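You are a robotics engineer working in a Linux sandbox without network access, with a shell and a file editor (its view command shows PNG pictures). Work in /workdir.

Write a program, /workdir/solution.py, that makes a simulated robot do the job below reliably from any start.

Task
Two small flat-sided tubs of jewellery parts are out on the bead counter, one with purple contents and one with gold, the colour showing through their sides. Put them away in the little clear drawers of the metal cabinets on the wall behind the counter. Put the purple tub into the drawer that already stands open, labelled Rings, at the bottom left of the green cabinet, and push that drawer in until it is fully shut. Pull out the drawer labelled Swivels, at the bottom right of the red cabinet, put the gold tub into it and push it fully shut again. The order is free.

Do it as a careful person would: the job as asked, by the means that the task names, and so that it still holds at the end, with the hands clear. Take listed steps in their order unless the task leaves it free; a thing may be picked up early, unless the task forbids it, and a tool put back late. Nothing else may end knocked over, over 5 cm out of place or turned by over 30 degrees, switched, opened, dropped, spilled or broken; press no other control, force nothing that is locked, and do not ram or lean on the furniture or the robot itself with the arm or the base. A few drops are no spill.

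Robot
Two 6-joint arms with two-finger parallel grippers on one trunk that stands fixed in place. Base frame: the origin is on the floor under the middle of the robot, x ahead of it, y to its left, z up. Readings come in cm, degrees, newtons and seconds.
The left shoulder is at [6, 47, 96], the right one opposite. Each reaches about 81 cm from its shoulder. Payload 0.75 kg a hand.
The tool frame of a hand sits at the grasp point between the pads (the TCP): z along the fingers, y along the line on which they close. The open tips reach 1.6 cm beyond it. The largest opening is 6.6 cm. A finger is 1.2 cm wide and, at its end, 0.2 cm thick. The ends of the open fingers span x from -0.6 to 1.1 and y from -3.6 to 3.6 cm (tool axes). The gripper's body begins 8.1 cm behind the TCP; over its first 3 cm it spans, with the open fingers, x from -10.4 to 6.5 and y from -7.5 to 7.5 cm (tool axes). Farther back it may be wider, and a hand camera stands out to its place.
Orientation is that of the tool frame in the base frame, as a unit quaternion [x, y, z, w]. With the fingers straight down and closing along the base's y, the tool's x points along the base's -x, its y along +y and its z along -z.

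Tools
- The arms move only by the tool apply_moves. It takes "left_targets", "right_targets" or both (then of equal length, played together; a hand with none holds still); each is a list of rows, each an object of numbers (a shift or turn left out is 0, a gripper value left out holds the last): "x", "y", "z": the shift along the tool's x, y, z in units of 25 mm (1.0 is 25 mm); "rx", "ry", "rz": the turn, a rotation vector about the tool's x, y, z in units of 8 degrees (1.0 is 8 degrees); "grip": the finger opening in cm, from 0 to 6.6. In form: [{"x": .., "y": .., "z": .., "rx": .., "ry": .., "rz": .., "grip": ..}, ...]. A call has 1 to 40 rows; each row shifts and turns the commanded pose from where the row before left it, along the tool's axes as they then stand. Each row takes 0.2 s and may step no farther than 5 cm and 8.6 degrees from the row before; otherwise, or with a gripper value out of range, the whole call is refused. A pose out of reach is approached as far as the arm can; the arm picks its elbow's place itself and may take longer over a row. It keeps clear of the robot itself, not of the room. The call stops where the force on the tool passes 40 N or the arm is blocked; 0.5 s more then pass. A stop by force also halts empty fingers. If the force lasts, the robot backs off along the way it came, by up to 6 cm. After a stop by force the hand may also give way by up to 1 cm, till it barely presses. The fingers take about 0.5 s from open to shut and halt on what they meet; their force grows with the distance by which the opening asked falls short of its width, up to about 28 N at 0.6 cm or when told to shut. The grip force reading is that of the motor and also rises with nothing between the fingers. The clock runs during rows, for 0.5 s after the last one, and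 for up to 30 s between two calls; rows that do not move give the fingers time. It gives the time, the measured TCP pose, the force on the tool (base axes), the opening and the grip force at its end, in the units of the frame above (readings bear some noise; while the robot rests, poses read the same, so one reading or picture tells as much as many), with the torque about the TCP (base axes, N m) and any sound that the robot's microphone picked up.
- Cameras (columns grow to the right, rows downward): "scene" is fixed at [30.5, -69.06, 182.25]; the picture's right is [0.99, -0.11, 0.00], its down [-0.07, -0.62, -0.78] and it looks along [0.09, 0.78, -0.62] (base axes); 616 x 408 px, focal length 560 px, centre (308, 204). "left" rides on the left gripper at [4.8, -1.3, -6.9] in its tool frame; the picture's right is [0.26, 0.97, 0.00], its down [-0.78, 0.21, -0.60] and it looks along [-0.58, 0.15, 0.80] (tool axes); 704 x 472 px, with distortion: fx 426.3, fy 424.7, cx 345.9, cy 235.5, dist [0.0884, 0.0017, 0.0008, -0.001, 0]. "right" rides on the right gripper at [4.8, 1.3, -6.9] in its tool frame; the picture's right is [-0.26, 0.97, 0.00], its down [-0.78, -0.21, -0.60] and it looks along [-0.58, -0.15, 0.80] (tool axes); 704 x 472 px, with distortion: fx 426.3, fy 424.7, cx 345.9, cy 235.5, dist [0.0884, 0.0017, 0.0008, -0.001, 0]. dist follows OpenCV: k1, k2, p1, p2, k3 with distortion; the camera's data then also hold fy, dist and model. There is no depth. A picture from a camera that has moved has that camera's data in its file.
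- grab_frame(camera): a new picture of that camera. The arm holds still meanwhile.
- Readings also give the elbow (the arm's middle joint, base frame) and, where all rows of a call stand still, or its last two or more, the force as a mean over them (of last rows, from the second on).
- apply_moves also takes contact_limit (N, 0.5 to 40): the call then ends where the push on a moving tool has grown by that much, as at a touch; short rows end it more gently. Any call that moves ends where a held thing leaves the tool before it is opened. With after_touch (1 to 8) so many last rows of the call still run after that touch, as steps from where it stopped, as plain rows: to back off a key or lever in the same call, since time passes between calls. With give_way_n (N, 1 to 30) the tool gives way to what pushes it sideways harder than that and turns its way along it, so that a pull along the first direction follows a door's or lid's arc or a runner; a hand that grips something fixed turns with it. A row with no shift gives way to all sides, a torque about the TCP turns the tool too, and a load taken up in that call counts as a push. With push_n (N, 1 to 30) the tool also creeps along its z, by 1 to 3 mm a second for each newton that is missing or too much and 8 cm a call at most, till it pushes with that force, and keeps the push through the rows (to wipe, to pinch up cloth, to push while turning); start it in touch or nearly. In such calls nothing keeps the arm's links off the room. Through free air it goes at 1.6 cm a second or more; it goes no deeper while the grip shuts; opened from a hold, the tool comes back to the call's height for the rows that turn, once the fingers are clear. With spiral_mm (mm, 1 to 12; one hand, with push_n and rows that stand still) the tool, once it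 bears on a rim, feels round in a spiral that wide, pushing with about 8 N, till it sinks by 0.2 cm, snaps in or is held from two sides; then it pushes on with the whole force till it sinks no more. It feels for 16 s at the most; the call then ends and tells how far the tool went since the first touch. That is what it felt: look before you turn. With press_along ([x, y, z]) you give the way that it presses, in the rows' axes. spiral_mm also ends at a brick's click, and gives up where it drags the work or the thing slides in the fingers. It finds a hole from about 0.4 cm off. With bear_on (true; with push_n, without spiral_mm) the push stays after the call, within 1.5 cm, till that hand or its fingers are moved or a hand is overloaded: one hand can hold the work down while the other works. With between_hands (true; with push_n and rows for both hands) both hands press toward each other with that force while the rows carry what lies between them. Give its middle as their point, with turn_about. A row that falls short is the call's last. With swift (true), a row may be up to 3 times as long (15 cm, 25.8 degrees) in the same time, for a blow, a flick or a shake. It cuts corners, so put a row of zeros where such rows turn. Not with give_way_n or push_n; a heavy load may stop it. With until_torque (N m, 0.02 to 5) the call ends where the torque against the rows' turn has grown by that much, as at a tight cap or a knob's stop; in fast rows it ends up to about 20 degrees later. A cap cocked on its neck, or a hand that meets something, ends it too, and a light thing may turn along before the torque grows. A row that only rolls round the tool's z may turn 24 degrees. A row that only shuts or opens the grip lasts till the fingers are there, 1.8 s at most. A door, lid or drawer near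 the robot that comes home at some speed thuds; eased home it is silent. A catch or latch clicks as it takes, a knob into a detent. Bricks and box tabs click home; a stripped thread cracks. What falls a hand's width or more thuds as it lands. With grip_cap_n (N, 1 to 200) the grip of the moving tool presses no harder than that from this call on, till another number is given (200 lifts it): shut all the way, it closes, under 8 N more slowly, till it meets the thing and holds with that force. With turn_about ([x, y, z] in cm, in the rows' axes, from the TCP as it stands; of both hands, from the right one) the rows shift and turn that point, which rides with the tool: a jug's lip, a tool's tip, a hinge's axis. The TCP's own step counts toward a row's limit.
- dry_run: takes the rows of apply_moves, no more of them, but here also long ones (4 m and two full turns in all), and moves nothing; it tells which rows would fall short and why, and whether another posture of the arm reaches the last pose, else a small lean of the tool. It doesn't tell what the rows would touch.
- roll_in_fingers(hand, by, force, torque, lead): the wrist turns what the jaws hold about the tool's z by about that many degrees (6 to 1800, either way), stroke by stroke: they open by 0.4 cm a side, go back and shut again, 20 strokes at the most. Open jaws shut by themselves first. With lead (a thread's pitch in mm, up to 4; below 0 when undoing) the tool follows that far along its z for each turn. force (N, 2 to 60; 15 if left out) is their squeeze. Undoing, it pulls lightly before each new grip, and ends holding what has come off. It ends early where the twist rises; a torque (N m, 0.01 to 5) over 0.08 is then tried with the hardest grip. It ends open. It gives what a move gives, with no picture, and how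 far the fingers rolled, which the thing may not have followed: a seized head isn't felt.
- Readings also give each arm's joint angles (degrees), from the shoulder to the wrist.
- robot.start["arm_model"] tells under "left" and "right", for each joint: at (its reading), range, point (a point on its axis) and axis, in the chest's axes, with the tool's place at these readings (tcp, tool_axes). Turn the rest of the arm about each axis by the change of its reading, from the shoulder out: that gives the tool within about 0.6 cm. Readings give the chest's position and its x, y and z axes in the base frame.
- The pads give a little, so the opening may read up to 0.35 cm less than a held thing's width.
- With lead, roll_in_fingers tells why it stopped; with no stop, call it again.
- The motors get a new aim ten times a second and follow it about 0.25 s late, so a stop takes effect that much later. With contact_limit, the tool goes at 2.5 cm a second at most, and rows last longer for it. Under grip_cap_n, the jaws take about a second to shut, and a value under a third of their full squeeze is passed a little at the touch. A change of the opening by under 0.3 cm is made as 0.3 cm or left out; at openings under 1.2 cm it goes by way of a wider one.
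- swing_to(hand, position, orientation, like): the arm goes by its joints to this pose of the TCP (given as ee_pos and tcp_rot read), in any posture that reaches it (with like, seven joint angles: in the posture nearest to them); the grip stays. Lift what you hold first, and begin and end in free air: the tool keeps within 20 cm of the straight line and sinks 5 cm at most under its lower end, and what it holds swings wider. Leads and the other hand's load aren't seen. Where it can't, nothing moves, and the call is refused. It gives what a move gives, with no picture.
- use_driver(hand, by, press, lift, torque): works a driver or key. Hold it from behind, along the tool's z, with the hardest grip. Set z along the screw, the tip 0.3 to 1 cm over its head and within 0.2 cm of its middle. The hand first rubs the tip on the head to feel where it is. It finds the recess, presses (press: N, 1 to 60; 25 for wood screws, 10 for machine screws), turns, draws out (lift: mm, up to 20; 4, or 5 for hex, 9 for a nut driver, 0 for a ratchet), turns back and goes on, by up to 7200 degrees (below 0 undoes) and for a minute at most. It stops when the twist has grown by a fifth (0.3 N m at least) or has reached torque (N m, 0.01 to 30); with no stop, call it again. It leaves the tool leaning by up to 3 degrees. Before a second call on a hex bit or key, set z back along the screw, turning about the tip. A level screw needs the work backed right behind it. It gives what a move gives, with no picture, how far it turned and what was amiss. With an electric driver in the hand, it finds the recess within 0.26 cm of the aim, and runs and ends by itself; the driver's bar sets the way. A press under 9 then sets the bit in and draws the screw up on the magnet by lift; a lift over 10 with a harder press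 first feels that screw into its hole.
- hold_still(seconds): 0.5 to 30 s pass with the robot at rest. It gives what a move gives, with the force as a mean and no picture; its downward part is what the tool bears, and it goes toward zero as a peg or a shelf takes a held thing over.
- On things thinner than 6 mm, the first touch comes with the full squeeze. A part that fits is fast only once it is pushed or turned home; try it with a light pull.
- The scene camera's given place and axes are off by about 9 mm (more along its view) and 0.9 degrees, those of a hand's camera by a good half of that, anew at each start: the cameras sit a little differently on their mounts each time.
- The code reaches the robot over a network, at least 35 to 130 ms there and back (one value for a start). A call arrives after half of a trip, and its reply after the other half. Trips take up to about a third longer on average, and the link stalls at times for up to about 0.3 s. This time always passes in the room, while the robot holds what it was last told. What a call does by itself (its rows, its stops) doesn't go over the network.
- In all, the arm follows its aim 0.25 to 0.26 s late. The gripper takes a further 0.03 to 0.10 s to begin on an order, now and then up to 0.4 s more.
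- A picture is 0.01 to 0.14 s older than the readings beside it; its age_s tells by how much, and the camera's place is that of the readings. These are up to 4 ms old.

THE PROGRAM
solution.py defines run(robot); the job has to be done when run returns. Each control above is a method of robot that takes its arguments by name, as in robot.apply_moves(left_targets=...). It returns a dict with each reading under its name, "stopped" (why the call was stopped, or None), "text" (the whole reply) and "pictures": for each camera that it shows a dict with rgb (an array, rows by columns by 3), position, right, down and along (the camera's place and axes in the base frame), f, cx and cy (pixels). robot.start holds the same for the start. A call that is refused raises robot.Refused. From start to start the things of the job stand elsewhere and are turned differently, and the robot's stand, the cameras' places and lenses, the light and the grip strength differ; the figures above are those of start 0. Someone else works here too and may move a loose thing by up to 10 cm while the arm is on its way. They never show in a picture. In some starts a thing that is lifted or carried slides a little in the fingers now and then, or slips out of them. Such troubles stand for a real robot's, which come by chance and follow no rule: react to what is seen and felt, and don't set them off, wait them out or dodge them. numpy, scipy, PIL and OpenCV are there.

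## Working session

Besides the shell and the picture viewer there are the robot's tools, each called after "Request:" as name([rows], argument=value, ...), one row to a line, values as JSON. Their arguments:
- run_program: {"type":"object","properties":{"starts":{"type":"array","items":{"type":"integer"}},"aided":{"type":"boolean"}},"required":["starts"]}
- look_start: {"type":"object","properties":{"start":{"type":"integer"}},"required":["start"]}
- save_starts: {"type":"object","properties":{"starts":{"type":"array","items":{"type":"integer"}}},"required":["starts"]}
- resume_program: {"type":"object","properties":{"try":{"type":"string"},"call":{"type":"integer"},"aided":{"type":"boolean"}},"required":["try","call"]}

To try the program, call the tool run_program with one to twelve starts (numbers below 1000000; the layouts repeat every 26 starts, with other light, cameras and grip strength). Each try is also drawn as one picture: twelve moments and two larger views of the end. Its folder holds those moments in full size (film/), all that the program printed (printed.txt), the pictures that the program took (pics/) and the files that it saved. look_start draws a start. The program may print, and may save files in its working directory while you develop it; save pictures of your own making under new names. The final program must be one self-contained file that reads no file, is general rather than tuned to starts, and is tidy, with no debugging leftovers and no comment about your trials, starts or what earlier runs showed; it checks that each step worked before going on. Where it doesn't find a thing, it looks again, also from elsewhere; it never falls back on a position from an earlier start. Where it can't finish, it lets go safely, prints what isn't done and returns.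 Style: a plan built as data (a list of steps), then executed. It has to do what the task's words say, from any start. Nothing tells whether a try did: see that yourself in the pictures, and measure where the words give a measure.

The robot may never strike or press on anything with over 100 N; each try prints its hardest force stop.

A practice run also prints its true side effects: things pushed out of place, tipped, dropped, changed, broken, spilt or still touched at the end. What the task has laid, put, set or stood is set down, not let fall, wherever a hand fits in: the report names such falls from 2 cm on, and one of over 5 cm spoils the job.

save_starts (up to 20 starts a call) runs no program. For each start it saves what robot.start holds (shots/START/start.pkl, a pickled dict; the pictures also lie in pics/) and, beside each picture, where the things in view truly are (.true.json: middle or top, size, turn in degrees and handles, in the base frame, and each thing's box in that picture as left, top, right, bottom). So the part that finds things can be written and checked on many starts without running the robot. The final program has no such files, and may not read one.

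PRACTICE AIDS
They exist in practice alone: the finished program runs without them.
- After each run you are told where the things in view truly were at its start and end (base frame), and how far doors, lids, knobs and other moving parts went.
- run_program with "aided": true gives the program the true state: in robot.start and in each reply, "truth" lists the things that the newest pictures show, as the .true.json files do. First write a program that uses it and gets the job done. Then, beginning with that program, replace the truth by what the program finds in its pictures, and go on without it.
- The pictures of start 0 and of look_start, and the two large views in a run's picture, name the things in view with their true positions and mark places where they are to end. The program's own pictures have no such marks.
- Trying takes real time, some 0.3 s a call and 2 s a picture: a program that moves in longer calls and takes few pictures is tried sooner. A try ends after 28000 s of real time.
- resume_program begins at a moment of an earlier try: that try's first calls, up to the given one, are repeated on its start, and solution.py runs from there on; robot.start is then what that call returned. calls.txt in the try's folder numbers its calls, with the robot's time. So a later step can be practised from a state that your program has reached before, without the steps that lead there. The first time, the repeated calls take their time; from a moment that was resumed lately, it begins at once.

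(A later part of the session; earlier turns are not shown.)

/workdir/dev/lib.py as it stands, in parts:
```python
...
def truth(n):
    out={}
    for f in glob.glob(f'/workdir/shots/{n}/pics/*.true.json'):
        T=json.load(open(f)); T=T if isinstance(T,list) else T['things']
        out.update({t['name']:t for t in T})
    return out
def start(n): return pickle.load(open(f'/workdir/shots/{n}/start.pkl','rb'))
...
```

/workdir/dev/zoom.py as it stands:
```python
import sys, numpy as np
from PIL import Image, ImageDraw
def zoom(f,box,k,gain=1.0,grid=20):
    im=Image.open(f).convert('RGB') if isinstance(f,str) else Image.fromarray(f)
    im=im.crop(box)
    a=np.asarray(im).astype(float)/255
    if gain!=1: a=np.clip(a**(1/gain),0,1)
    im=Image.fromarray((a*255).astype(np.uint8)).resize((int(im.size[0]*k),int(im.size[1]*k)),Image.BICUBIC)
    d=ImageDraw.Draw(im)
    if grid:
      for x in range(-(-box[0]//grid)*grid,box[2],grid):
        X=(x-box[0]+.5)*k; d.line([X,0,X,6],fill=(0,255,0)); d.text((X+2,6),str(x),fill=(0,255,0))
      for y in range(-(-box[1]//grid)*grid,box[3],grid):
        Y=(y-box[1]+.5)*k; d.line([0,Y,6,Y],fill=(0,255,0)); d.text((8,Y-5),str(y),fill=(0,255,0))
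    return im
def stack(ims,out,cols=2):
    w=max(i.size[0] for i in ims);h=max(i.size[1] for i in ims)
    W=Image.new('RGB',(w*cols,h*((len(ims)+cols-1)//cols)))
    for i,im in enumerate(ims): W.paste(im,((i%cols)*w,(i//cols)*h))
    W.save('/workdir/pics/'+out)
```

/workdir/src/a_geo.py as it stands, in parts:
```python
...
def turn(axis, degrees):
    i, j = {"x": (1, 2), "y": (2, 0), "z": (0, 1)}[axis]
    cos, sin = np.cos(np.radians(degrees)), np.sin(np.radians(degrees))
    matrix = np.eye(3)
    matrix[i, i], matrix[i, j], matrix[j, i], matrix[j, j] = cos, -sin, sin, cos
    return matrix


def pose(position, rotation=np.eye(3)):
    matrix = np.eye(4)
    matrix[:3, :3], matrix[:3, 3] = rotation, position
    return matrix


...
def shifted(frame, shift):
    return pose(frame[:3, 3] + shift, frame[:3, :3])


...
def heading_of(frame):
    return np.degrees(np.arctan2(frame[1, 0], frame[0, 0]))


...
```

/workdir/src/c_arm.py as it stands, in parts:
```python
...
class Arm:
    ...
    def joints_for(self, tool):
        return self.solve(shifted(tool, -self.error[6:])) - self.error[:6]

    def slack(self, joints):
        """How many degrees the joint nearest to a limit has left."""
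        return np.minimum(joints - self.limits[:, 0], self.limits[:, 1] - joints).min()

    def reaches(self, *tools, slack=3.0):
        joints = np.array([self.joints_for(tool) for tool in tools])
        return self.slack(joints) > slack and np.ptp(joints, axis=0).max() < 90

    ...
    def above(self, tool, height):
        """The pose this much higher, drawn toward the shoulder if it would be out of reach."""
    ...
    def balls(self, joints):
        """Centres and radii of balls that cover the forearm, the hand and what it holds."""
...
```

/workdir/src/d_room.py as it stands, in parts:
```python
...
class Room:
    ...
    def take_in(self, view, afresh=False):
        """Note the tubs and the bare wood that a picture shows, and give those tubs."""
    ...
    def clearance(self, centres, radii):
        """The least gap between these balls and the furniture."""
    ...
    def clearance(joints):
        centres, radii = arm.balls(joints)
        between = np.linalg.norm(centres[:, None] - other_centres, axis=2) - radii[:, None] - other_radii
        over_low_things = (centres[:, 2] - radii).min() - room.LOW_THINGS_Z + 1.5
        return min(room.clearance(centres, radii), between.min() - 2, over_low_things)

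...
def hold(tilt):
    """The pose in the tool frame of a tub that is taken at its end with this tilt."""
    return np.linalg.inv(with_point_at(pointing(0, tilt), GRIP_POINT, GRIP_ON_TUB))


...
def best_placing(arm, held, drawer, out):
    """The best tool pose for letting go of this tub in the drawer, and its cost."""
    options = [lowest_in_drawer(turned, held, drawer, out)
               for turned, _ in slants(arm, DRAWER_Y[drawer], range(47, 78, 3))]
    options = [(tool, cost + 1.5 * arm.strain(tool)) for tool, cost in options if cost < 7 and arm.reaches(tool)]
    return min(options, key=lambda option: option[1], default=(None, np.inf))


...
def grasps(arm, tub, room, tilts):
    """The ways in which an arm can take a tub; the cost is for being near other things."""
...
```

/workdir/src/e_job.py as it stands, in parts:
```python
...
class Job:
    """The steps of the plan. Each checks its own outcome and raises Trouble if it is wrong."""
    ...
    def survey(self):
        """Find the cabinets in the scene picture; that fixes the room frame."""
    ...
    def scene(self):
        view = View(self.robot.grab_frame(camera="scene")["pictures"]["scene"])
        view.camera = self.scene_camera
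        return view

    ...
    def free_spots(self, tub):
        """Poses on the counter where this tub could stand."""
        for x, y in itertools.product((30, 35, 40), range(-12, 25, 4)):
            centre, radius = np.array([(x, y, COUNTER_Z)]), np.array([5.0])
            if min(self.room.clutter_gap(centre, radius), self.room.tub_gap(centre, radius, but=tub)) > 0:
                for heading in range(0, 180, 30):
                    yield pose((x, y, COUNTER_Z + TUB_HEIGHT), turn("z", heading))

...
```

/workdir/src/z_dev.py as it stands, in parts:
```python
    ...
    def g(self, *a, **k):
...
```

```bash
cd /workdir; cat src/e_job.py; cat src/z_dev.py
```

```text
# ---------------------------------------------------------------- the steps

class Job:
    """The steps of the plan. Each checks its own outcome and raises Trouble if it is wrong."""

    TILTS = (0, 5, 10, 15, 20, 25, 30)

    def __init__(self, robot):
        self.robot, self.room = robot, Room()
        self.arms, self.working, self.scene_camera = [], None, None
        self.lifted, self.stowed = set(), set()

    # ---- looking

    def survey(self):
        """Find the cabinets in the scene picture; that fixes the room frame."""
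        view = View(self.robot.grab_frame(camera="scene")["pictures"]["scene"])

        def fit_near(camera, sigma):
            fit = view.fit(cabinet_edges(camera[:3, 3], self.room.outs),
                           lambda change: nudged(camera, change), spread(1.5, sigma, 0.7, 0.6, 0.6, 0.6))
            return fit.count * fit.share, nudged(camera, fit.change)

        fits = [fit_near(shifted(view.camera, y * Y), 6) for y in range(-48, 49, 16)]
        rough = max(fits, key=lambda fit: fit[0])[1]
        fits = [fit_near(shifted(rough, k * COLUMN_PITCH * Y), 1) for k in range(-2, 3)]
        score, self.scene_camera = max(fits, key=lambda fit: fit[0])
        if score < 500:
            raise Trouble("the cabinets are not in view")
        shift = offset(view.camera, self.scene_camera)[:3]
        self.arms = [Arm(self.robot, side, shift * (0.5, 1, 0)) for side in ("left", "right")]

    def look(self, arm, drawer=None, unsure=0.3):
        """Locate a hand by the cabinets, and measure a drawer; looks again from farther back."""
        for attempt in range(3):
            view = arm.view()
            out = arm.locate(view, self.room.outs, drawer, unsure)
            if out is not None:
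                if drawer:
                    self.room.outs[drawer] = float(np.clip(out, 0, TRAVEL))
                return view
            arm.line(arm.above(shifted(arm.tool(), -2.5 * X), 2))
        raise Trouble(f"the {arm.side} camera does not make out the cabinets")

    def face(self, arm, drawer, unsure=0.3):
        """Bring a hand to where it overlooks a drawer, or the nearest place it reaches, and look."""
        self.make_room(arm)
        toward = np.sign(arm.shoulder[1] + arm.error[7] - DRAWER_Y[drawer])
        for aside in range(0, 60, 4):
            at = (50, DRAWER_Y[drawer] + toward * aside, 113)
            for heading in (0, 8, 16):
                goal = pointing(-toward * heading, 66, at=at)
                if arm.reaches(goal, slack=5):
                    self.travel(arm, goal)
                    return self.look(arm, drawer if aside < 10 else None, unsure)
        raise Trouble(f"the {arm.side} arm cannot face the cabinets")

    def scene(self):
        view = View(self.robot.grab_frame(camera="scene")["pictures"]["scene"])
        view.camera = self.scene_camera
        return view

    def views_of_counter(self):
        """The scene camera's picture, and then the hands' pictures from one place after another."""
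        yield self.scene()
        for x, y in itertools.product((37, 48), (7, -7, 21)):
            arm = self.nearest(y)
            self.ready(arm)
            heading = np.degrees(np.arctan2(y - arm.shoulder[1] - arm.error[7], x)) / 2
            goal = arm.above(pointing(heading, 38, at=(x, y, 100)), 14)
            if arm.reaches(goal):
                self.travel(arm, goal)
                yield arm.view()
                yield self.scene()

    def find(self, colour):
        """The pose of the tub of this colour on the counter."""
        for count, view in enumerate(self.views_of_counter()):
            seen = self.room.take_in(view, afresh=count == 0)
            colours = [view.colour(tub) for tub in seen]
            if colours.count(colour) == 1:
                return seen[colours.index(colour)]
            if colours.count(None) == 1 and colour not in colours and len(seen) + len(self.stowed) == 2:
                return seen[colours.index(None)]
        raise Trouble(f"the {colour} tub is nowhere to be seen upright on the counter")

    # ---- moving about

    def nearest(self, y):
        return min(self.arms, key=lambda arm: abs(arm.shoulder[1] + arm.error[7] - y))

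    def other(self, arm):
        return self.arms[arm is self.arms[0]]

    def travel(self, arm, goal):
        travel(arm, arm.joints_for(goal), self.room, self.other(arm))

    def park(self, arm):
        """Fold an arm back over its own side, unless it is there."""
        joints = arm.read()
        if abs(joints[0]) > 12 or arm.tool()[0, 3] > 36:
            travel(arm, np.r_[0, -22, 85, 0, 100, joints[5]], self.room, self.other(arm))

    def make_room(self, arm):
        self.park(self.other(arm))
        self.working = arm

    def ready(self, arm):
        """Clear the way for an arm, and locate its hand if that has not been done."""
        self.make_room(arm)
        if not arm.mount_known:
            self.face(arm, "Rings")

    def rest(self):
        for arm in self.arms:
            self.park(arm)

    # ---- tubs

    def choose(self, tub, drawer):
        """The best grasp of a tub, and where to stand it first if no arm can take it to the drawer."""
        out = self.room.outs[drawer]
        placing = {(arm, tilt): best_placing(arm, hold(tilt), drawer, out)[1]
                   for arm in self.arms for tilt in self.TILTS}

        def direct(tub):
            options = [(grasp.cost + placing[arm, grasp.tilt], grasp)
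                       for arm in self.arms for grasp in grasps(arm, tub, self.room, self.TILTS)]
            return min(options, key=lambda option: option[0], default=(np.inf, None))

        cost, grasp = direct(tub)
        best = cost, grasp, None
        if cost > min(placing.values()) + 1.0:
            firsts = [g for arm in self.arms for g in grasps(arm, tub, self.room, (0, 10, 20, 30, 38))]
            for spot in self.free_spots(tub):
                onward = direct(spot)[0] + 0.8
                for first in firsts:
                    if first.cost + onward < best[0]:
                        for down in grasps(first.arm, spot, self.room, [first.tilt]):
                            if first.cost + down.cost + onward < best[0]:
                                best = first.cost + down.cost + onward, first, down.tool @ hold(down.tilt)
        if best[1] is None or best[0] == np.inf:
            raise Trouble("the tub is out of reach")
        return best[1:]

    def free_spots(self, tub):
        """Poses on the counter where this tub could stand."""
        for x, y in itertools.product((30, 35, 40), range(-12, 25, 4)):
            centre, radius = np.array([(x, y, COUNTER_Z)]), np.array([5.0])
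            if min(self.room.clutter_gap(centre, radius), self.room.tub_gap(centre, radius, but=tub)) > 0:
                for heading in range(0, 180, 30):
                    yield pose((x, y, COUNTER_Z + TUB_HEIGHT), turn("z", heading))

    def pick(self, colour, drawer):
        """Take a tub off the counter. Gives the arm, and where to stand the tub first, if need be."""
        tub = self.find(colour)
        for _ in range(8):
            grasp, spot = self.choose(tub, drawer)
            arm = grasp.arm
            self.ready(arm)
            if distance(arm.tool(), arm.above(grasp.tool, 12)) > 3 or arm.opening() < WIDE - 0.2 \
                    or np.linalg.norm(offset(arm.tool(), grasp.tool)[3:]) > 25:
                arm.grip(WIDE)
                self.travel(arm, arm.above(grasp.tool, 12))
                view = arm.view()
                near = [new for new in self.room.take_in(view) if distance(new, tub) < 3]
                tub = near[0] if near else self.find(colour)
                continue
            if self.take(arm, grasp, colour):
                return arm, spot
            tub = self.find(colour)
        raise Trouble(f"the {colour} tub could not be taken")

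    def take(self, arm, grasp, colour):
        """Come down on a tub, watching it, grip it and lift it. Tells whether it was still there."""
        ideal = hold(grasp.tilt)
        tool = grasp.tool
        for _ in range(4):
            arm.settle(shifted(tool, 3.5 * Z), within=(0.2, 0.2, 0.5))
            view = arm.view()
            tub, fit = view.fit_lid(tool @ ideal, spread(0.8, 0.8, 0.4, 1, 1, 5), view.camera)
            change = offset(tool @ ideal, level(tub))
            if fit.count < 45 or fit.share < 0.75 or np.linalg.norm(change[:2]) > 2.5:
                arm.line(arm.above(tool, 12))
                return False
            tool = level(tub) @ np.linalg.inv(ideal)
            if np.abs(change[:3]).max() < 0.5 and abs(change[5]) < 4:
                break
        arm.line(shifted(tool, 0.6 * Z), step=0.8)
        arm.settle(tool, within=(0.2, 0.2, 0.2))
        arm.grip(0)
        if abs(arm.opening() - TUB_WIDTH) > 0.5:
            raise Trouble(f"the fingers closed to {arm.opening():.1f} cm, not on the {colour} tub")
        arm.held = np.linalg.inv(arm.tool()) @ level(tub)
        self.room.forget(tub)
        self.lifted.add(colour)
        arm.line(shifted(tool, 4 * Z), step=1.0)
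        arm.line(arm.above(tool, 12))
        view = arm.view()
        self.check_hold(arm, view)
        if view.colour(arm.tool() @ arm.held) not in (colour, None):
            raise Trouble(f"the tub in the hand is not the {colour} one")
        return True

    def check_hold(self, arm, view):
        """Measure how the tub lies in the fingers now."""
        held = arm.held_tub(view, arm.held) if arm.opening() > TUB_WIDTH - 0.6 else None
        if held is None:
            raise Trouble("the tub is not in the fingers as it should be")
        arm.held = held

    def set_down(self, arm, spot):
        """Stand the held tub on the counter at this pose, and let go."""
        self.travel(arm, arm.above(spot @ np.linalg.inv(arm.held), 12))
        arm.line(shifted(spot @ np.linalg.inv(arm.held), 4 * Z))
        self.check_hold(arm, arm.view())
        tool = spot @ np.linalg.inv(arm.held)
        arm.line(shifted(tool, 1.0 * Z), step=1.0)
        arm.line(shifted(tool, -0.5 * Z), step=0.4, touching=True)
        self.let_go(arm, WIDE)
        arm.line(shifted(tool, 4 * Z), step=1.0)
        arm.line(arm.above(tool, 12))

    def let_go(self, arm, opening):
        arm.grip(opening)
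        arm.held = None

    def stow(self, colour, drawer):
        """Put a tub into an open drawer."""
        if colour in self.lifted and self.lies_in(self.nearest(DRAWER_Y[drawer]), drawer):
            return self.stowed.add(colour)
        for _ in range(3):
            arm, spot = self.pick(colour, drawer)
            if spot is None:
                break
            self.set_down(arm, spot)
        else:
            raise Trouble(f"no arm can take the {colour} tub to its drawer")
        self.face(arm, drawer)
        for height in (6.5, 3.0):
            tool = self.placing(arm, drawer)
            arm.settle(over_drawer(arm, tool, height), within=(0.3, 0.15, 0.6))
            view = arm.view()
            self.check_hold(arm, view)
            arm.locate(view, self.room.outs, drawer, 0.1)
        tool = self.placing(arm, drawer)
        arm.settle(over_drawer(arm, tool, 1.2), within=(0.3, 0.12, 0.5))
        arm.line(shifted(tool, -0.2 * Z), step=0.4, touching=True)
        self.let_go(arm, RELEASE)
        arm.line(shifted(tool, 3 * Z - 1.5 * X), step=0.8)
        arm.grip(WIDE)
        if not self.lies_in(arm, drawer):
            raise Trouble(f"the {colour} tub is not seen lying in the {drawer} drawer")
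        self.stowed.add(colour)

    def placing(self, arm, drawer):
        tool, _ = best_placing(arm, arm.held, drawer, self.room.outs[drawer])
        if tool is None:
            raise Trouble("the tub lies badly in the fingers")
        return tool

    def lies_in(self, arm, drawer):
        """Whether a tub lies flat in an open drawer."""
        view = self.face(arm, drawer)
        middle = (FRONT_X - self.room.outs[drawer] + 6, DRAWER_Y[drawer], FLOOR_Z + TUB_HEIGHT)
        tub, fit = view.fit_lid(pose(middle), spread(1.2, 0.4, 0.25, 2, 2, 5), view.camera)
        self.fit = fit
        return fit.count > 35 and fit.share > 0.6 and slant(tub) < 10

    # ---- drawers

    def pull(self, drawer):
        """Pinch a drawer's handle by its ends and draw the drawer out."""
        arm = self.nearest(DRAWER_Y[drawer])
        self.face(arm, drawer, unsure=0.3 if self.room.outs[drawer] == 0 else 3)
        bar, end = HANDLE_X - self.room.outs[drawer], HANDLE_X - TRAVEL + 0.2
        if bar - end > 0.6:
            at = runway(arm, drawer, (0.4, 0, TIP_Z - 0.8), HANDLE_Z, (bar, end - 2.5), skew_cost=0.03)
            arm.grip(4.8)
            arm.line(shifted(at(bar - 5), 4 * Z))
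            self.look(arm, drawer, 0.1)
            arm.settle(at(bar - 2.2), within=(0.4, 0.15, 0.2))
            arm.locate(arm.view(), self.room.outs)
            arm.settle(at(bar - 0.6), within=(0.3, 0.2, 0.2))
            arm.settle(at(bar), within=(0.15, 0.25, 0.25))
            arm.grip(0, grip_cap_n=15)
            if abs(arm.opening() - 2 * HANDLE_HALF[1]) > 0.6:
                raise Trouble(f"the fingers closed to {arm.opening():.1f} cm, not on the handle")
            self.room.outs[drawer] = HANDLE_X - end
            arm.line(at(end + 1.5), step=0.8)
            arm.line(at(end), step=0.4, touching=True)
            arm.grip(4.8, grip_cap_n=200)
            arm.line(at(end - 2.5), step=1.0)
            arm.line(shifted(at(end - 2.5), 8 * Z))
            self.face(arm, drawer, unsure=1.0)
        if self.room.outs[drawer] < TRAVEL - 0.9:
            raise Trouble(f"the {drawer} drawer is only {self.room.outs[drawer]:.1f} cm out")

    def shut(self, drawer):
        """Push a drawer home with the closed fingertips on its label."""
        arm = self.nearest(DRAWER_Y[drawer])
        self.face(arm, drawer)
        front = FRONT_X - self.room.outs[drawer]
        at = runway(arm, drawer, (FINGER[0, 2], 0, TIP_Z), LABEL_Z + 0.4, (front - 2, FRONT_X + 0.6), skew_cost=0.005)
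        arm.grip(0)
        arm.line(shifted(at(front - 2), 4 * Z))
        arm.settle(at(front - 1.5), within=(0.5, 0.4, 0.4))
        self.room.outs[drawer] = 0.0
        for beyond in (0.2, 0.45, 0.7):
            arm.line(at(FRONT_X - 1.0), step=0.8)
            arm.line(at(FRONT_X + beyond), step=0.25, touching=True)
            arm.line(shifted(at(FRONT_X - 4), 2 * Z), step=1.2)
            self.look(arm, drawer, 0.4)
            if self.room.outs[drawer] < 0.12:
                arm.line(shifted(at(FRONT_X - 10), 7 * Z))
                arm.grip(WIDE)
                return
        raise Trouble(f"the {drawer} drawer still stands {self.room.outs[drawer]:.1f} cm out")

    def recover(self):
        """After a trouble, stand a held tub on the counter and take the working hand back."""
        arm = self.working
        if arm is None:
            return
        if arm.held is not None and abs(arm.opening() - TUB_WIDTH) < 0.6:
            arm.line(arm.above(arm.tool(), max(1.0, RIM_Z + 8 - arm.tool()[2, 3])))
            self.set_down(arm, self.spot_for_held(arm))
            return
        in_drawer = arm.tool()[0, 3] > FRONT_X - TRAVEL - 3
        arm.held = None
        arm.grip(RELEASE if in_drawer else WIDE, grip_cap_n=200)
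        if in_drawer:
            arm.line(shifted(arm.tool(), 2.5 * Z - 2.5 * X), step=1.0)
        arm.line(arm.above(arm.tool(), 5), step=1.0)
        arm.grip(WIDE)

    def spot_for_held(self, arm):
        """A free place where this arm can stand the tub that it holds."""
        self.room.take_in(self.scene())
        lifted = arm.tool() @ arm.held
        spots = [spot @ pose(np.zeros(3), turn("z", end))
                 for spot in self.free_spots(lifted) for end in (0, 180)]
        tools = [(spot, spot @ np.linalg.inv(arm.held)) for spot in spots]
        tools = [(spot, tool) for spot, tool in tools if arm.reaches(tool, arm.above(tool, 12), slack=8)]
        if not tools:
            raise Trouble("there is no free place for the tub")
        return min(tools, key=lambda pair: np.abs(arm.joints_for(pair[1]) - arm.read()).sum())[0]


TRIES = 4
PLAN = [
    ("find the cabinets", Job.survey),
    ("put the purple tub into the Rings drawer", Job.stow, "purple", "Rings"),
    ("shut the Rings drawer", Job.shut, "Rings"),
    ("pull out the Swivels drawer", Job.pull, "Swivels"),
    ("put the gold tub into the Swivels drawer", Job.stow, "gold", "Swivels"),
    ("shut the Swivels drawer", Job.shut, "Swivels"),
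    ("take the hands clear", Job.rest),
]


def carry_out(job, words, step, *arguments):
    """Run one step of the plan, trying again after a trouble. Tells whether it is done."""
    for _ in range(TRIES):
        try:
            step(job, *arguments)
            return True
        except (Trouble, job.robot.Refused) as trouble:
            print(f"Trying to {words}: {trouble}.")
        for _ in range(2):
            try:
                job.recover()
                break
            except (Trouble, job.robot.Refused) as trouble:
                print(f"Letting go and backing off: {trouble}.")
    return False


def run(robot):
    job = Job(robot)
    for index, entry in enumerate(PLAN):
        if not carry_out(job, *entry):
            print("Not done:", "; ".join(words for words, *_ in PLAN[index:]) + ".")
            return
    print("Both tubs are put away and both drawers are shut.")


# ======== development harness
import pickle, time, functools, traceback
np.set_printoptions(precision=2, suppress=True, linewidth=200)
LOG, OUT, DEPTH, ROBOT = [], open("dev.txt", "w"), [0], [None]
def say(*a): print(" " * DEPTH[0], *a, file=OUT, flush=True)
def brief(T): return f"{T[:3,3]} h{heading_of(T):.0f} s{slant(T):.0f}"
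def wrap(cls, name, after=None, enter=False):
    f = getattr(cls, name)
    @functools.wraps(f)
    def g(self, *a, **k):
        if enter: say(">", name, *[x.side if isinstance(x, Arm) else x for x in a if isinstance(x, (str, Arm))]); DEPTH[0] += 1
        before = self.tool() if isinstance(self, Arm) else None
        try: r = f(self, *a, **k)
        except Trouble as e:
            if enter: say("! ", e)
            raise
        finally:
            if enter: DEPTH[0] -= 1
        if after: after(self, r, before, *a, **k)
        return r
    setattr(cls, name, g); return g
def a_view(s, v, b):
    v.index = len(LOG); LOG.append(dict(pic=v.picture, tool=s.tool(), mount=s.mount, op=s.opening(), held=s.held, side=s.side, outs=None, tub=None))
def a_locate(s, r, b, v, outs, drawer=None, unsure=0):
    LOG[v.index].update(tool=s.tool(), outs=dict(outs, **({drawer: r} if drawer and r is not None else {})))
    say(f"#{v.index} t{s.reply['t']:.0f} locate {drawer} {r if r is None else round(r,2)} n{s.fit.count} {s.fit.share:.2f} corr {offset(b, s.tool())}")
def a_held(s, r, b, v, guess):
    LOG[v.index].update(held=r if r is not None else guess)
    say(f"#{v.index} held n{s.fit.count} {s.fit.share:.2f} change {s.fit.change} op {s.opening()}")
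def a_lid(s, r, b, guess, prior, camera):
    if not IN[0] and camera is s.camera:
        if hasattr(s, "index"): LOG[s.index].update(tub=r[0])
        say(f"#{getattr(s,'index','')} lid n{r[1].count} {r[1].share:.2f} change {r[1].change} at {brief(r[0])}")
IN = [0]
_tubs = View.tubs
def tubs(s):
    IN[0] = 1; r = _tubs(s); IN[0] = 0
    if not hasattr(s, "index"): s.index = len(LOG); LOG.append(dict(pic=s.picture, tool=s.camera, mount=np.eye(4), op=None, held=None, side="scene", outs=None, tub=None))
    say(f"#{s.index} {LOG[s.index]['side']} tubs", *[f"{brief(t)} {s.colour(t)}" for t in r]); return r
View.tubs = tubs
wrap(Arm, "view", a_view); wrap(Arm, "locate", a_locate); wrap(Arm, "held_tub", a_held); wrap(View, "fit_lid", a_lid)
wrap(Arm, "settle", lambda s, r, b, goal, **k: say(f"settle miss {offset(s.tool(), goal)}") if np.abs(offset(s.tool(), goal)[:3]).max() > .25 else None)
wrap(Arm, "line", lambda s, r, b, goal, step=0, touching=False: touching and say(f"touch miss {offset(s.tool(), goal)} F {s.reply[s.side+'_wrist_force']} tip {placed(s.tool(), np.array([0,0,TIP_Z]))}" + (f" tub {brief(s.tool() @ s.held)} low {placed(s.tool() @ s.held, TUB_CORNERS)[:,2].min():.2f}" if s.held is not None else "")))
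wrap(Arm, "grip", lambda s, r, b, o, **k: o < 6 and say(f"grip {o} -> {s.opening()} {s.reply[s.side+'_grip_force']}N moved {offset(b, s.tool())[:3]}", *[l for l in s.reply['text'].splitlines() if 'sound' in l or 'heard' in l]))
wrap(Job, "choose", lambda s, r, b, *a: say(f"choose {r[0].arm.side} tilt {r[0].tilt} h{heading_of(r[0].tool):.0f} cost {r[0].cost:.2f}", "" if r[1] is None else "STAGE " + brief(r[1])))
for n in ("find", "take", "set_down", "recover", "lies_in"): wrap(Job, n, enter=True)
PLAN = [(w, wrap(Job, f.__name__, enter=True), *a) for w, f, *a in PLAN]
_run = run
class Spy:
    def __init__(s, r): s.r = r; s.start = r.start; s.Refused = r.Refused; s.yr = None; s.last = {}
    def grab_frame(s, **k):
        g = s.r.grab_frame(**k)
        for t in g.get("truth", []):
            if t["name"] == "rings drawer": s.yr = t["centre"][1]
        for t in g.get("truth", []):
            if s.yr is not None and t["name"].split()[0] in ("rings", "swivels") and "compart" not in t["name"]:
                o = f"{t['now']}" if "now" in t else f"{np.array(t['centre']) - s.yr * Y} yaw {t['yaw']} tilt {t.get('tilt')}"
                if s.last.get(t["name"]) != o: say("   TRUE", t["name"], o)
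                s.last[t["name"]] = o
        return g
    def apply_moves(s, **k):
        r = s.r.apply_moves(**k)
        if r["stopped"]: say("STOP", r["stopped"][:150], r["left_wrist_force"], r["right_wrist_force"])
        for l in r["text"].splitlines():
            if not l.startswith(("t:", "left", "right", "chest", "stopped")): say("TEXT", l[:200])
        return r
def run(robot):
    try: _run(Spy(robot))
    finally:
        for e in LOG:
            e["pic"] = dict(e["pic"], rgb=cv2.imencode(".png", np.asarray(e["pic"]["rgb"]))[1])
        pickle.dump(LOG, open("log.pkl", "wb"))
```

```bash
cd /workdir; ls runs; cat runs/011_start4/dev.txt | cut -c1-220; cat runs/011_start4/printed.txt
```

```text
002_start1
004_start8
005_start4
006_start4
007_start18
007_start2
007_start5
007_start9
008_start18
008_start5
008_start6
008_start9
009_start5
010_start1
010_start9
011_start14
011_start21
011_start24
011_start4
 > survey
     TRUE rings tub [28.2  5.  87.4] yaw -174.0 tilt 0
     TRUE rings drawer 11.5
     TRUE swivels drawer 0.0
     TRUE swivels tub [38.  17.1 87.4] yaw 72.0 tilt 0
 > stow purple Rings
  > find purple
   #0 scene tubs [38.03 17.12 88.47] h-16 s0 gold [28.06  4.57 88.89] h93 s0 purple
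  choose right tilt 5 h-87 cost 0.07 
  #1 t17 locate Rings 11.48 n423 0.71 corr [-0.33  1.63  0.34 -1.18 -1.35  1.4 ]
  #2 right tubs [37.86 16.68 88.53] h-17 s0 gold [28.24  4.73 88.36] h97 s0 purple
  choose right tilt 5 h-83 cost 0.02 
  > take right purple
   #3 lid n86 1.00 change [-0.05  0.    0.14  0.63  0.08 -0.4 ] at [28.18  4.73 88.5 ] h-83 s1
   grip 0 -> 4.59 33.0N moved [-0.07 -0.14 -0.  ]
      TRUE rings tub [28.1  5.1 99.6] yaw -173.0 tilt 0
   #4 held n66 0.94 change [-0.03  0.02 -0.09 -0.47  0.42 -0.08] op 4.59
     TRUE rings tub [ 50.5   0.3 109.3] yaw -90.0 tilt 60
  #5 t41 locate Rings 11.48 n242 0.68 corr [ 0.01 -0.04 -0.02 -0.02 -0.06 -0.12]
     TRUE rings tub [ 58.3   0.5 109. ] yaw -80.0 tilt 60
  #6 held n70 1.00 change [ 0.05 -0.01  0.01 -0.18 -0.41 -0.21] op 4.59
  #6 t44 locate Rings 11.49 n232 0.66 corr [-0.07 -0.07  0.03  0.1  -0.1   0.01]
     TRUE rings tub [ 58.5   0.2 105.3] yaw -80.0 tilt 54
  #7 held n67 0.96 change [-0.06  0.02  0.1   0.12 -1.09  0.16] op 4.59
  #7 t47 locate Rings 11.44 n162 0.55 corr [ 0.01 -0.04 -0.01  0.09 -0.08  0.02]
  touch miss [-0.02  0.12 -0.23 -0.08  0.16 -0.28] F [22.1, 24.7, 4.7] tip [ 59.97   0.32 103.8 ] tub [ 57.89  -0.12 103.08] h8 s50 low 98.83
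  grip 5.2 -> 5.18 0.0N moved [0.02 0.02 0.14]
  > lies_in right Rings
      TRUE rings tub [ 59.7   0.5 100.3] yaw -81.0 tilt 0
   #8 t57 locate Rings 11.47 n429 0.71 corr [ 0.02  0.02  0.05 -0.1   0.09 -0.18]
   #8 lid n86 1.00 change [-0.53  0.48 -0.17 -0.06 -1.42  8.53] at [ 59.82   0.48 101.28] h9 s1
 > shut Rings
  #9 t59 locate Rings 11.48 n423 0.71 corr [ 0.01  0.03 -0.03  0.02  0.09  0.04]
  grip 0 -> 0.0 25.7N moved [ 0.03  0.04 -0.03]
  touch miss [ 0.19 -0.1   0.42  0.19 -0.59  0.38] F [-30.7, -24.5, 1.1] tip [ 65.49  -0.02 101.62]
     TRUE rings tub [ 71.1   0.5 100.3] yaw -81.0 tilt 0
     TRUE rings drawer -0.0
  #10 t71 locate Rings -0.01 n132 0.71 corr [-0.02  0.02 -0.07 -0.13  0.11  0.27]
 > pull Swivels
  #11 t86 locate Swivels -0.0 n499 0.77 corr [-0.11  0.56 -0.1  -1.82 -0.3   0.11]
  grip 4.8 -> 4.81 0.0N moved [ 0.03 -0.13  0.12]
  #12 t91 locate Swivels 0.0 n137 0.71 corr [-0.03  0.01 -0.   -0.06  0.16  0.09]
  #13 t93 locate None 0.0 n68 0.64 corr [-0.02  0.   -0.01  0.03 -0.   -0.  ]
  grip 0 -> 2.97 13.2N moved [0.15 0.05 0.08]
  touch miss [-0.05  0.06 -0.01 -0.38  0.1   0.03] F [12.7, -15.0, 2.1] tip [53.43 13.95 99.45]
  grip 4.8 -> 4.78 0.1N moved [-0.07  0.01  0.04]
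     TRUE swivels drawer 11.43
  #14 t108 locate Swivels 11.41 n493 0.74 corr [ 0.02  0.03  0.14  0.   -0.1   0.14]
 > stow gold Swivels
  > stow gold Swivels
   > find gold
    #15 scene tubs [38.   17.04 88.51] h-16 s0 gold
   choose left tilt 5 h-16 cost 0.06 
   #16 left tubs [38.1  16.83 88.5 ] h-18 s0 gold
   choose left tilt 5 h-18 cost 0.02 
   > take left gold
    #17 lid n86 1.00 change [0.01 0.   0.09 0.13 0.39 0.02] at [38.11 16.83 88.59] h-18 s0
    grip 0 -> 4.59 32.2N moved [-0.06 -0.04 -0.16]
    STOP stopped in row 5 (left hand): the held thing left the tool; the commanded pose is now the measured one [7.8, -7.6, 2.3] [0.8, 1.3, 2.1]
    !  the tub slipped out of the fingers
   !  the tub slipped out of the fingers
  !  the tub slipped out of the fingers
 > recover
 > stow gold Swivels
  > stow gold Swivels
   > lies_in left Swivels
       TRUE swivels tub [37.6 17.2 87.4] yaw 71.0 tilt 0
    #18 t132 locate Swivels 11.42 n500 0.72 corr [ 0.02 -0.05  0.   -0.03 -0.08 -0.1 ]
    #18 lid n25 0.29 change [-0.07  1.76  0.11  0.28 -0.01  0.33] at [ 60.33  15.76 101.56] h0 s0
   > find gold
    #19 scene tubs [37.63 17.21 88.49] h-16 s0 gold
   choose left tilt 5 h-16 cost 0.06 
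   #20 left tubs [37.79 16.93 88.46] h-19 s0 None
   choose left tilt 5 h-19 cost 0.02 
   > take left gold
    #21 lid n86 1.00 change [ 0.    0.05  0.08  0.08  0.2  -0.05] at [37.8  16.98 88.55] h-19 s0
    grip 0 -> 4.59 32.6N moved [-0.05 -0.11 -0.1 ]
       TRUE swivels tub [37.7 17.3 99.6] yaw 72.0 tilt 0
    #22 held n66 0.96 change [-0.1   0.21  0.06 -0.49 -1.78  0.63] op 4.59
      TRUE swivels tub [ 50.7  14.  110.7] yaw 90.0 tilt 65
   #23 t155 locate Swivels 11.42 n418 0.74 corr [ 0.01 -0.01 -0.05 -0.05 -0.01 -0.01]
      TRUE swivels tub [ 58.7  14.2 108.4] yaw 90.0 tilt 50
   #24 held n70 0.97 change [-0.23  0.03  0.24  0.4   4.04 -0.18] op 4.59
   #24 t159 locate Swivels 11.39 n267 0.56 corr [-0.1   0.06 -0.08  0.15  0.08  0.01]
      TRUE swivels tub [ 58.5  13.9 105.4] yaw 90.0 tilt 46
   #25 held n71 1.00 change [ 0.02  0.   -0.02  0.18  0.06 -0.03] op 4.59
   #25 t162 locate Swivels 11.42 n172 0.56 corr [-0.03 -0.   -0.02 -0.01  0.01 -0.01]
   touch miss [ 0.02 -0.1  -0.15 -0.09  0.25 -0.22] F [8.2, -7.6, 6.8] tip [ 59.63  14.11 103.58] tub [ 57.64  14.06 102.85] h0 s45 low 98.74
   grip 5.2 -> 5.18 0.1N moved [-0.08 -0.06  0.01]
   > lies_in left Swivels
       TRUE swivels drawer 11.5
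       TRUE swivels tub [ 59.6  14.1 100.3] yaw 90.0 tilt 0
    #26 t174 locate Swivels 11.49 n529 0.72 corr [ 0.06 -0.06  0.02 -0.08 -0.02  0.09]
    #26 lid n86 1.00 change [-0.63  0.07 -0.14  0.42 -1.69  0.14] at [ 59.7   14.07 101.31] h0 s2
 > shut Swivels
  > shut Swivels
   #27 t176 locate Swivels 11.48 n519 0.73 corr [-0.01  0.    0.02  0.06 -0.01 -0.08]
   grip 0 -> 0.0 25.9N moved [-0.08 -0.03 -0.01]
   STOP stopped in row 7 (left hand): the force on the tool passed its limit at 40 N (the readings are from after the stop); the commanded pose is now the mea [-4.2, 5.1, -2.5] [1.2, 0.6, -0.4]
   TEXT heard: thud
   TEXT stops so far: 1, the hardest at 40 N
   touch miss [ 0.34  0.19  0.41 -0.13 -0.85 -0.53] F [-4.2, 5.1, -2.5] tip [ 65.22  13.82 101.67]
   TEXT stops so far: 1, the hardest at 40 N
      TRUE swivels drawer -0.0
      TRUE swivels tub [ 71.1  14.1 100.3] yaw 90.0 tilt 0
   #28 t189 locate Swivels 0.01 n173 0.72 corr [ 0.01 -0.   -0.03 -0.03  0.07 -0.02]
   TEXT stops so far: 1, the hardest at 40 N
   TEXT stops so far: 1, the hardest at 40 N
 > rest
  TEXT stops so far: 1, the hardest at 40 N
Trying to put the gold tub into the Swivels drawer: the tub slipped out of the fingers.
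Both tubs are put away and both drawers are shut.
```

```bash
cd /workdir; cat dev/lib.py dev/t4.py dev/v4.py; nproc
```

```text
import pickle,time,json,glob,sys
from zoom import *
for f in sorted(glob.glob('/workdir/src/[a-w]_*.py')): exec(compile(open(f).read(),f,'exec'))
np.set_printoptions(precision=2,suppress=True,linewidth=170)
def truth(n):
    out={}
    for f in glob.glob(f'/workdir/shots/{n}/pics/*.true.json'):
        T=json.load(open(f)); T=T if isinstance(T,list) else T['things']
        out.update({t['name']:t for t in T})
    return out
def start(n): return pickle.load(open(f'/workdir/shots/{n}/start.pkl','rb'))
def overlay(v,pts,gain=1.4,col=(0,255,0),im=None):
    if im is None:
        im=((np.asarray(v.picture['rgb'])/255.)**(1/gain)*255).astype(np.uint8); im[v.free==0]=im[v.free==0]*.7
    for p in pts[v.sees(pts)]: cv2.circle(im,tuple((p*16).astype(int).tolist()),14,col,-1,cv2.LINE_AA,4)
    return im
def shown(edges,cam):
    f=np.einsum("nij,nj->ni",edges["faces"],cam[:3,3]-edges["point"])>0
    return edges[f[:,0]!=f[:,1]]
from lib import *
cv2.setNumThreads(1)
class R:
    def __init__(s,S): s.start=S
    def grab_frame(s,camera): return s.start
def one(n):
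    S=start(n); T=truth(n); yr=T['rings drawer']['centre'][1]
    j=Job(R(S)); t0=time.time(); j.survey(); t1=time.time()
    o=f'{n} yr {yr} {j.arms[0].error[6:]+yr*Y} '
    v=j.scene(); seen=j.room.take_in(v,True); 
    for colour,dr in (('purple','Rings'),('gold','Swivels')):
        tr=T['rings tub' if dr=='Rings' else 'swivels tub']; tub=pose(np.add(tr['centre'],[0,-yr,1.25]),turn('z',tr['yaw']+90))
        s=[v.colour(t) for t in seen if distance(t,tub)<1.5]
        j.room.outs={'Rings':11.5*(dr=='Rings'),'Swivels':11.3*(dr!='Rings')}
        try:
            g,spot=j.choose(tub,dr); tool,c=best_placing(g.arm,hold(g.tilt),dr,11.4)
            o+=f'| {s} {g.arm.side[0]} a{g.tilt} c{g.cost:.2f} '
            if spot is not None: o+=f'STAGE {spot[:2,3]} '
            else:
                C=placed(tool@hold(g.tilt),TUB_CORNERS); o+=f'th{slant(tool@hold(g.tilt)):.0f} yaw{heading_of(tool):.0f} gap{C[:,2].min()-FLOOR_Z:.1f} sink{C[:,2].mean()-FLOOR_Z-1.325:.1f} '
        except Trouble as e: o+=f'| {e} '
        j.room.forget(tub)
    return o+f't {t1-t0:.0f} {time.time()-t1:.0f}'
from multiprocessing import Pool
print('\n'.join(Pool(2).map(one,range(26))))
from lib import *
def load(run):
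    L=pickle.load(open(glob.glob(f'/workdir/runs/{run}/log.pkl')[0],'rb'))
    for e in L: e['pic']['rgb']=cv2.imdecode(e['pic']['rgb'],1)
    return L
if __name__=='__main__':
    L=load(sys.argv[1]); ims=[]; k=float(sys.argv[3]) if len(sys.argv)>3 else .75
    for i in map(int,sys.argv[2].split(',')):
        e=L[i]; v=View(e['pic']); cam=e['tool']@e['mount']; im=overlay(v,np.zeros((0,2)))
        if e['outs']: overlay(v,v.pixels(shown(cabinet_edges(cam[:3,3],e['outs']),cam)['point'],cam),im=im)
        if e['held'] is not None: overlay(v,v.pixels(placed(e['held'],LID_EDGES['point']),e['mount']),col=(255,0,0),im=im)
        if e['tub'] is not None: overlay(v,v.pixels(placed(e['tub'],LID_EDGES['point']),cam),col=(0,0,255),im=im)
        im=Image.fromarray(im); ims.append(im.resize((int(im.size[0]*k),int(im.size[1]*k)),Image.LANCZOS))
    stack(ims,'m.png',min(len(ims),2 if k>.7 else 3))
2
```

```bash
cd /workdir; cat runs/011_start24/dev.txt | cut -c1-190 | grep -v "TEXT stops"; cat runs/011_start21/dev.txt | cut -c1-200 | head -20
```

```text
 > survey
     TRUE rings tub [36.6 -6.  87.4] yaw -92.0 tilt 0
     TRUE rings drawer 11.5
     TRUE swivels drawer 0.0
     TRUE swivels tub [39.1  1.9 87.4] yaw 178.0 tilt 0
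 > stow purple Rings
  > find purple
   #0 scene tubs [39.09  1.99 88.59] h88 s0 gold [36.57 -5.84 88.64] h-1 s0 purple
  choose right tilt 5 h179 cost 0.04 
  #1 t18 locate Rings 11.48 n466 0.71 corr [-0.99  0.61 -0.16 -3.28 -0.34  3.07]
  #2 right tubs [36.25 -6.78 88.42] h-1 s0 purple [38.65  1.12 88.21] h89 s0 gold
  choose right tilt 5 h179 cost 0.02 
  > take right purple
   #3 lid n83 0.97 change [-0.02  0.25  0.01 -0.37  0.08  0.02] at [36.23 -6.54 88.43] h179 s0
   grip 0 -> 4.6 31.9N moved [-0.03 -0.03 -0.13]
      TRUE rings tub [36.6 -5.9 99.5] yaw -90.0 tilt 0
   #4 held n66 0.96 change [-0.03  0.01  0.04  1.1  -0.29 -0.7 ] op 4.6
     TRUE rings tub [ 50.6   0.  110.7] yaw 91.0 tilt 62
  #5 t44 locate Rings 11.48 n373 0.73 corr [-0.    0.02 -0.01  0.03  0.05  0.06]
     TRUE rings tub [ 58.6  -0.2 108.6] yaw 92.0 tilt 43
  #6 held n57 0.81 change [-0.02  0.01  0.03  0.25 -0.09  0.2 ] op 4.6
  #6 t47 locate Rings 11.48 n262 0.60 corr [-0.   -0.16  0.29  0.22 -0.91  0.13]
     TRUE rings tub [ 58.8   0.  105.3] yaw 91.0 tilt 43
  #7 held n66 0.94 change [-0.06  0.02  0.09 -0.13 -0.73 -0.16] op 4.6
  #7 t48 locate Rings 11.49 n152 0.48 corr [-0.01 -0.06 -0.01  0.11  0.05 -0.19]
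  touch miss [ 0.01  0.04 -0.16 -0.34  0.03  0.11] F [21.1, 18.9, 5.0] tip [ 59.76  -0.03 103.34] tub [ 57.78  -0.07 102.84] h1 s41 low 98.74
  grip 5.2 -> 5.16 0.0N moved [-0.06  0.09  0.19]
  > lies_in right Rings
      TRUE rings tub [ 58.8  -0.1 100.3] yaw 96.0 tilt 0
   #8 t57 locate Rings 11.48 n474 0.71 corr [ 0.07  0.03 -0.17 -0.31  0.37 -0.2 ]
   #8 lid n86 1.00 change [-1.38 -0.08 -0.18 -0.15 -1.25  5.48] at [ 58.96  -0.08 101.27] h5 s1
 > shut Rings
  #9 t58 locate Rings 11.47 n495 0.72 corr [ 0.01  0.   -0.01 -0.02  0.05 -0.  ]
  grip 0 -> 0.0 25.2N moved [ 0.03 -0.04  0.05]
  TEXT heard: thud
  touch miss [ 0.28 -0.1   0.2   0.2  -0.59  0.25] F [-29.2, -21.5, -3.8] tip [ 65.25   0.09 101.91]
     TRUE rings tub [ 70.3  -0.1 100.3] yaw 96.0 tilt 0
     TRUE rings drawer -0.0
  #10 t70 locate Rings 0.02 n148 0.69 corr [ 0.02 -0.06  0.08  0.06 -0.16 -0.05]
 > pull Swivels
  #11 t82 locate Swivels -0.01 n363 0.72 corr [ 0.1   0.88 -0.58 -3.61  1.94  3.19]
  grip 4.8 -> 4.8 0.1N moved [ 0.04 -0.13  0.09]
  #12 t86 locate Swivels 0.01 n190 0.75 corr [-0.06 -0.06 -0.13  0.08  0.18 -0.36]
  #13 t89 locate None 0.0 n55 0.59 corr [-0.01 -0.08 -0.02  0.01  0.12 -0.11]
  grip 0 -> 3.0 12.5N moved [ 0.13 -0.21 -0.05]
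  touch miss [ 0.05 -0.01  0.16 -0.21 -0.06  0.37] F [10.5, -18.3, 2.4] tip [53.43 13.88 99.37]
  grip 4.8 -> 4.8 0.1N moved [ 0.12  0.46 -0.33]
     TRUE swivels drawer 11.32
  #14 t103 locate Swivels 11.31 n421 0.70 corr [ 0.    0.15  0.15 -0.12 -0.11  0.68]
 > stow gold Swivels
  > stow gold Swivels
   > find gold
    #15 scene tubs
    #16 right tubs [39.16  1.7  88.62] h88 s0 None
   choose right tilt 10 h88 cost 0.27 STAGE [30.   12.   88.65] h30 s0
   #17 right tubs [39.04  1.74 88.41] h88 s0 None
   choose right tilt 0 h88 cost 0.01 STAGE [30.   12.   88.65] h90 s0
   > take right gold
    settle miss [ 0.04  0.11  0.39  0.45 -0.36 -0.18]
    #18 lid n85 0.99 change [-0.02  0.11  0.02 -1.24 -0.09  0.  ] at [39.03  1.86 88.44] h88 s1
    grip 0 -> 4.58 32.3N moved [-0.01  0.   -0.1 ]
       TRUE swivels tub [39.1  1.8 99.4] yaw 179.0 tilt 0
    #19 held n63 0.90 change [-0.03 -0.09  0.07 -0.11 -2.67 -0.26] op 4.58
   > set_down right
       TRUE swivels tub [29.9 12.  90.9] yaw -179.0 tilt 2
    #20 held n64 0.90 change [-0.04 -0.01  0.06  0.09 -0.29 -0.03] op 4.58
    touch miss [-0.05  0.01 -0.23 -0.24  0.22  0.19] F [3.7, 6.1, 9.0] tip [30.06 13.87 87.53] tub [30.05 11.99 88.37] h90 s0 low 85.70
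   > find gold
       TRUE swivels tub [30.2 12.1 87.4] yaw 180.0 tilt 0
    #21 scene tubs [30.2  12.14 88.45] h89 s0 gold
   choose left tilt 10 h89 cost 0.08 
   #22 left tubs [30.05 12.25 88.6 ] h90 s0 gold
   choose left tilt 10 h90 cost 0.02 
   > take left gold
    #23 lid n86 1.00 change [ 0.06  0.02 -0.01 -0.31  0.28  0.12] at [30.11 12.27 88.59] h90 s0
    settle miss [ 0.12 -0.27  0.55 -0.8  -0.24  0.13]
    grip 0 -> 4.58 32.4N moved [-0.03 -0.03  0.15]
       TRUE swivels tub [ 29.6  13.  100. ] yaw -179.0 tilt 1
    #24 held n61 0.87 change [-0.13 -0.07 -0.05  0.31 -1.6  -1.06] op 4.58
      TRUE swivels tub [ 50.1  14.1 110.5] yaw 91.0 tilt 55
   #25 t183 locate Swivels 11.31 n334 0.71 corr [ 0.02 -0.02 -0.02  0.08 -0.1  -0.11]
      TRUE swivels tub [ 58.5  13.3 109. ] yaw 81.0 tilt 60
   #26 held n69 0.99 change [ 0.02 -0.01 -0.05  0.08  0.64  0.07] op 4.58
   #26 t187 locate Swivels 11.3 n178 0.74 corr [-0.    0.05 -0.06 -0.14  0.27  0.02]
   settle miss [ 0.1   0.06 -0.54  0.26  0.2   0.03]
      TRUE swivels tub [ 58.6  13.2 106. ] yaw 81.0 tilt 55
   #27 held n70 1.00 change [-0.   -0.    0.01  0.07 -0.1   0.11] op 4.58
   #27 t189 locate Swivels 11.3 n176 0.63 corr [ 0.01 -0.02 -0.05  0.07  0.01 -0.08]
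   touch miss [-0.04 -0.02 -0.37 -0.25  0.86  0.12] F [20.6, -26.6, 3.5] tip [ 60.42  13.18 104.  ] tub [ 57.94  13.47 103.31] h-3 s51 low 99.02
   grip 5.2 -> 5.2 0.0N moved [0.14 0.23 0.1 ]
   > lies_in left Swivels
       TRUE swivels drawer 11.06
       TRUE swivels tub [ 60.8  13.6 100.3] yaw 91.0 tilt 0
    #28 t198 locate Swivels 11.05 n436 0.72 corr [ 0.   -0.01  0.14 -0.11 -0.19  0.09]
    #28 lid n86 1.00 change [ 0.03 -0.44 -0.03  0.34 -1.51  1.58] at [ 60.8   13.56 101.42] h2 s2
 > shut Swivels
  > shut Swivels
   #29 t200 locate Swivels 11.04 n415 0.70 corr [-0.   -0.01 -0.01  0.02  0.01 -0.04]
   grip 0 -> 0.0 22.4N moved [-0.05  0.03 -0.13]
   touch miss [ 0.2   0.03  0.63 -0.07 -0.68 -0.34] F [-22.0, 22.8, 0.7] tip [ 65.43  13.92 101.43]
      TRUE swivels drawer 0.05
      TRUE swivels tub [ 71.7  13.6 100.3] yaw 91.0 tilt 0
   #30 t213 locate Swivels 0.05 n216 0.61 corr [-0.11 -0.05 -0.09  0.23 -0.14 -0.21]
 > rest
 > survey
     TRUE rings tub [40.5 -4.3 87.4] yaw 122.0 tilt 0
     TRUE rings drawer 11.5
     TRUE swivels drawer 0.0
     TRUE swivels tub [34.8  7.4 87.4] yaw -44.0 tilt 0
 > stow purple Rings
  > find purple
   #0 scene tubs [40.42 -4.15 88.69] h31 s0 purple [34.82  7.47 88.41] h46 s0 gold
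  !  the tub is out of reach
 > recover
 > stow purple Rings
  > find purple
   #1 scene tubs [40.42 -4.15 88.68] h31 s0 purple [34.82  7.47 88.42] h46 s0 gold
  !  the tub is out of reach
 > recover
 > stow purple Rings
  > find purple
   #2 scene tubs [40.37 -4.11 88.78] h31 s0 purple [34.82  7.47 88.41] h46 s0 gold
  !  the tub is out of reach
 > recover
```

```bash
cd /workdir/dev; cat > t6.py <<'EOF'
from lib import *
class R:
    def __init__(s,S): s.start=S
    def grab_frame(s,camera): return s.start
n=21
S=start(n); T=truth(n); yr=T['rings drawer']['centre'][1]
j=Job(R(S)); j.survey(); v=j.scene(); seen=j.room.take_in(v,True)
print([a.error[6:] for a in j.arms], yr)
tub=seen[0]; print(tub[:3,3],heading_of(tub))
for arm in j.arms:
    print(arm.side,[round(best_placing(arm,hold(t),'Rings',11.5)[1],2) for t in j.TILTS])
    print([(g.tilt,round(g.cost,2),round(heading_of(g.tool))) for g in grasps(arm,tub,j.room,(0,10,20,30,38))])
    for end,tilt in itertools.product((0,180),(0,10,20,30,38)):
        tool = tub @ pose(np.zeros(3), turn("z", end)) @ np.linalg.inv(hold(tilt))
        J=arm.joints_for(tool); c,r=arm.balls(J)
        print(end,tilt,J,arm.slack(J),arm.reaches(tool, shifted(tool, 4 * Z), arm.above(tool, 12)), j.room.clearance(c[2:],r[2:]))
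    print(arm.limits.T)
print(len(list(j.free_spots(tub))))
EOF
python t6.py
```

```text
[array([ 0.15, -1.46, -0.  ]), array([ 0.15, -1.46, -0.  ])] 2.2
[40.37 -4.11 88.78] 31.10835173593357
left [np.float64(3.29), np.float64(2.8), np.float64(2.79), np.float64(2.94), np.float64(3.24), np.float64(3.58), np.float64(3.76)]
[]
0 0 [ 53.81  66.31  11.23   0.   102.46 -95.08] -14.77 False 3.0833926045093847
0 10 [ 57.35  66.63  11.23 -10.21 101.68 -93.65] -14.77 False 3.080232240834576
0 20 [ 60.79  67.59  11.23 -20.39 101.14 -92.09] -14.77 False 2.9712571310274143
0 30 [ 63.99  69.15  11.23 -30.47 100.86 -90.45] -14.77 False 2.7581699946594256
0 38 [ 66.3   70.79  11.23 -38.43 100.84 -89.11] -14.77 False 2.5203717456345487
180 0 [ 57.03  66.27  11.23  -0.   102.5   88.14] -14.77 False 3.1259954351874057
180 10 [ 53.49  66.68  11.23  10.21 102.84  86.81] -14.77 False 2.6482649987780675
180 20 [ 50.11  67.71  11.23  20.33 103.38  85.56] -14.77 False 1.8124003601655803
180 30 [ 47.    69.32  11.23  30.3  104.11  84.44] -14.77 False 2.528957449728394
180 38 [ 44.78  70.97  11.23  38.14 104.82  83.66] -14.77 False 0.6514972454091863
[[-175. -104.   26. -175.   12. -175.]
 [ 175.   70.  178.  175.  126.  175.]]
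right [inf, np.float64(3.98), np.float64(3.8), np.float64(3.85), np.float64(4.14), np.float64(4.62), np.float64(4.84)]
[]
0 0 [  51.74   53.3    36.31   -0.     90.38 -159.37] 10.313900706629596 False -2.96268209088662
0 10 [  53.13   42.29   57.77   -3.96   70.7  -156.97] 18.029944317639604 True -2.0180164912201075
0 20 [  54.66   35.37   72.32   -9.69   54.25 -152.03] 22.973080396857085 True -0.6454678566582763
0 30 [  56.28   30.75   83.87  -19.55   39.45 -142.52] 27.450904015044344 True -0.5319107607480515
0 38 [  57.59   28.49   91.55  -34.05   29.36 -128.07] 17.364093548927347 True -0.26284121467394517
180 0 [53.   42.92 55.82  0.   81.26 21.89] 27.076384353915714 True -1.89601168497293
180 10 [ 51.62  54.73  34.34   3.55 100.29  20.86] 8.341898578696323 False -3.21426397705995
180 20 [ 50.44  67.79  11.23   7.49 119.72  21.97] -14.77 False -3.7759554867564518
180 30 [ 49.45  69.75  11.23  11.39 127.19  22.96] -14.77 False -4.0
180 38 [ 48.78  71.52  11.23  14.8  132.95  24.3 ] -14.77 False -4.0
[[-175. -104.   26. -175.   12. -175.]
 [ 175.   70.  178.  175.  126.  175.]]
72
```

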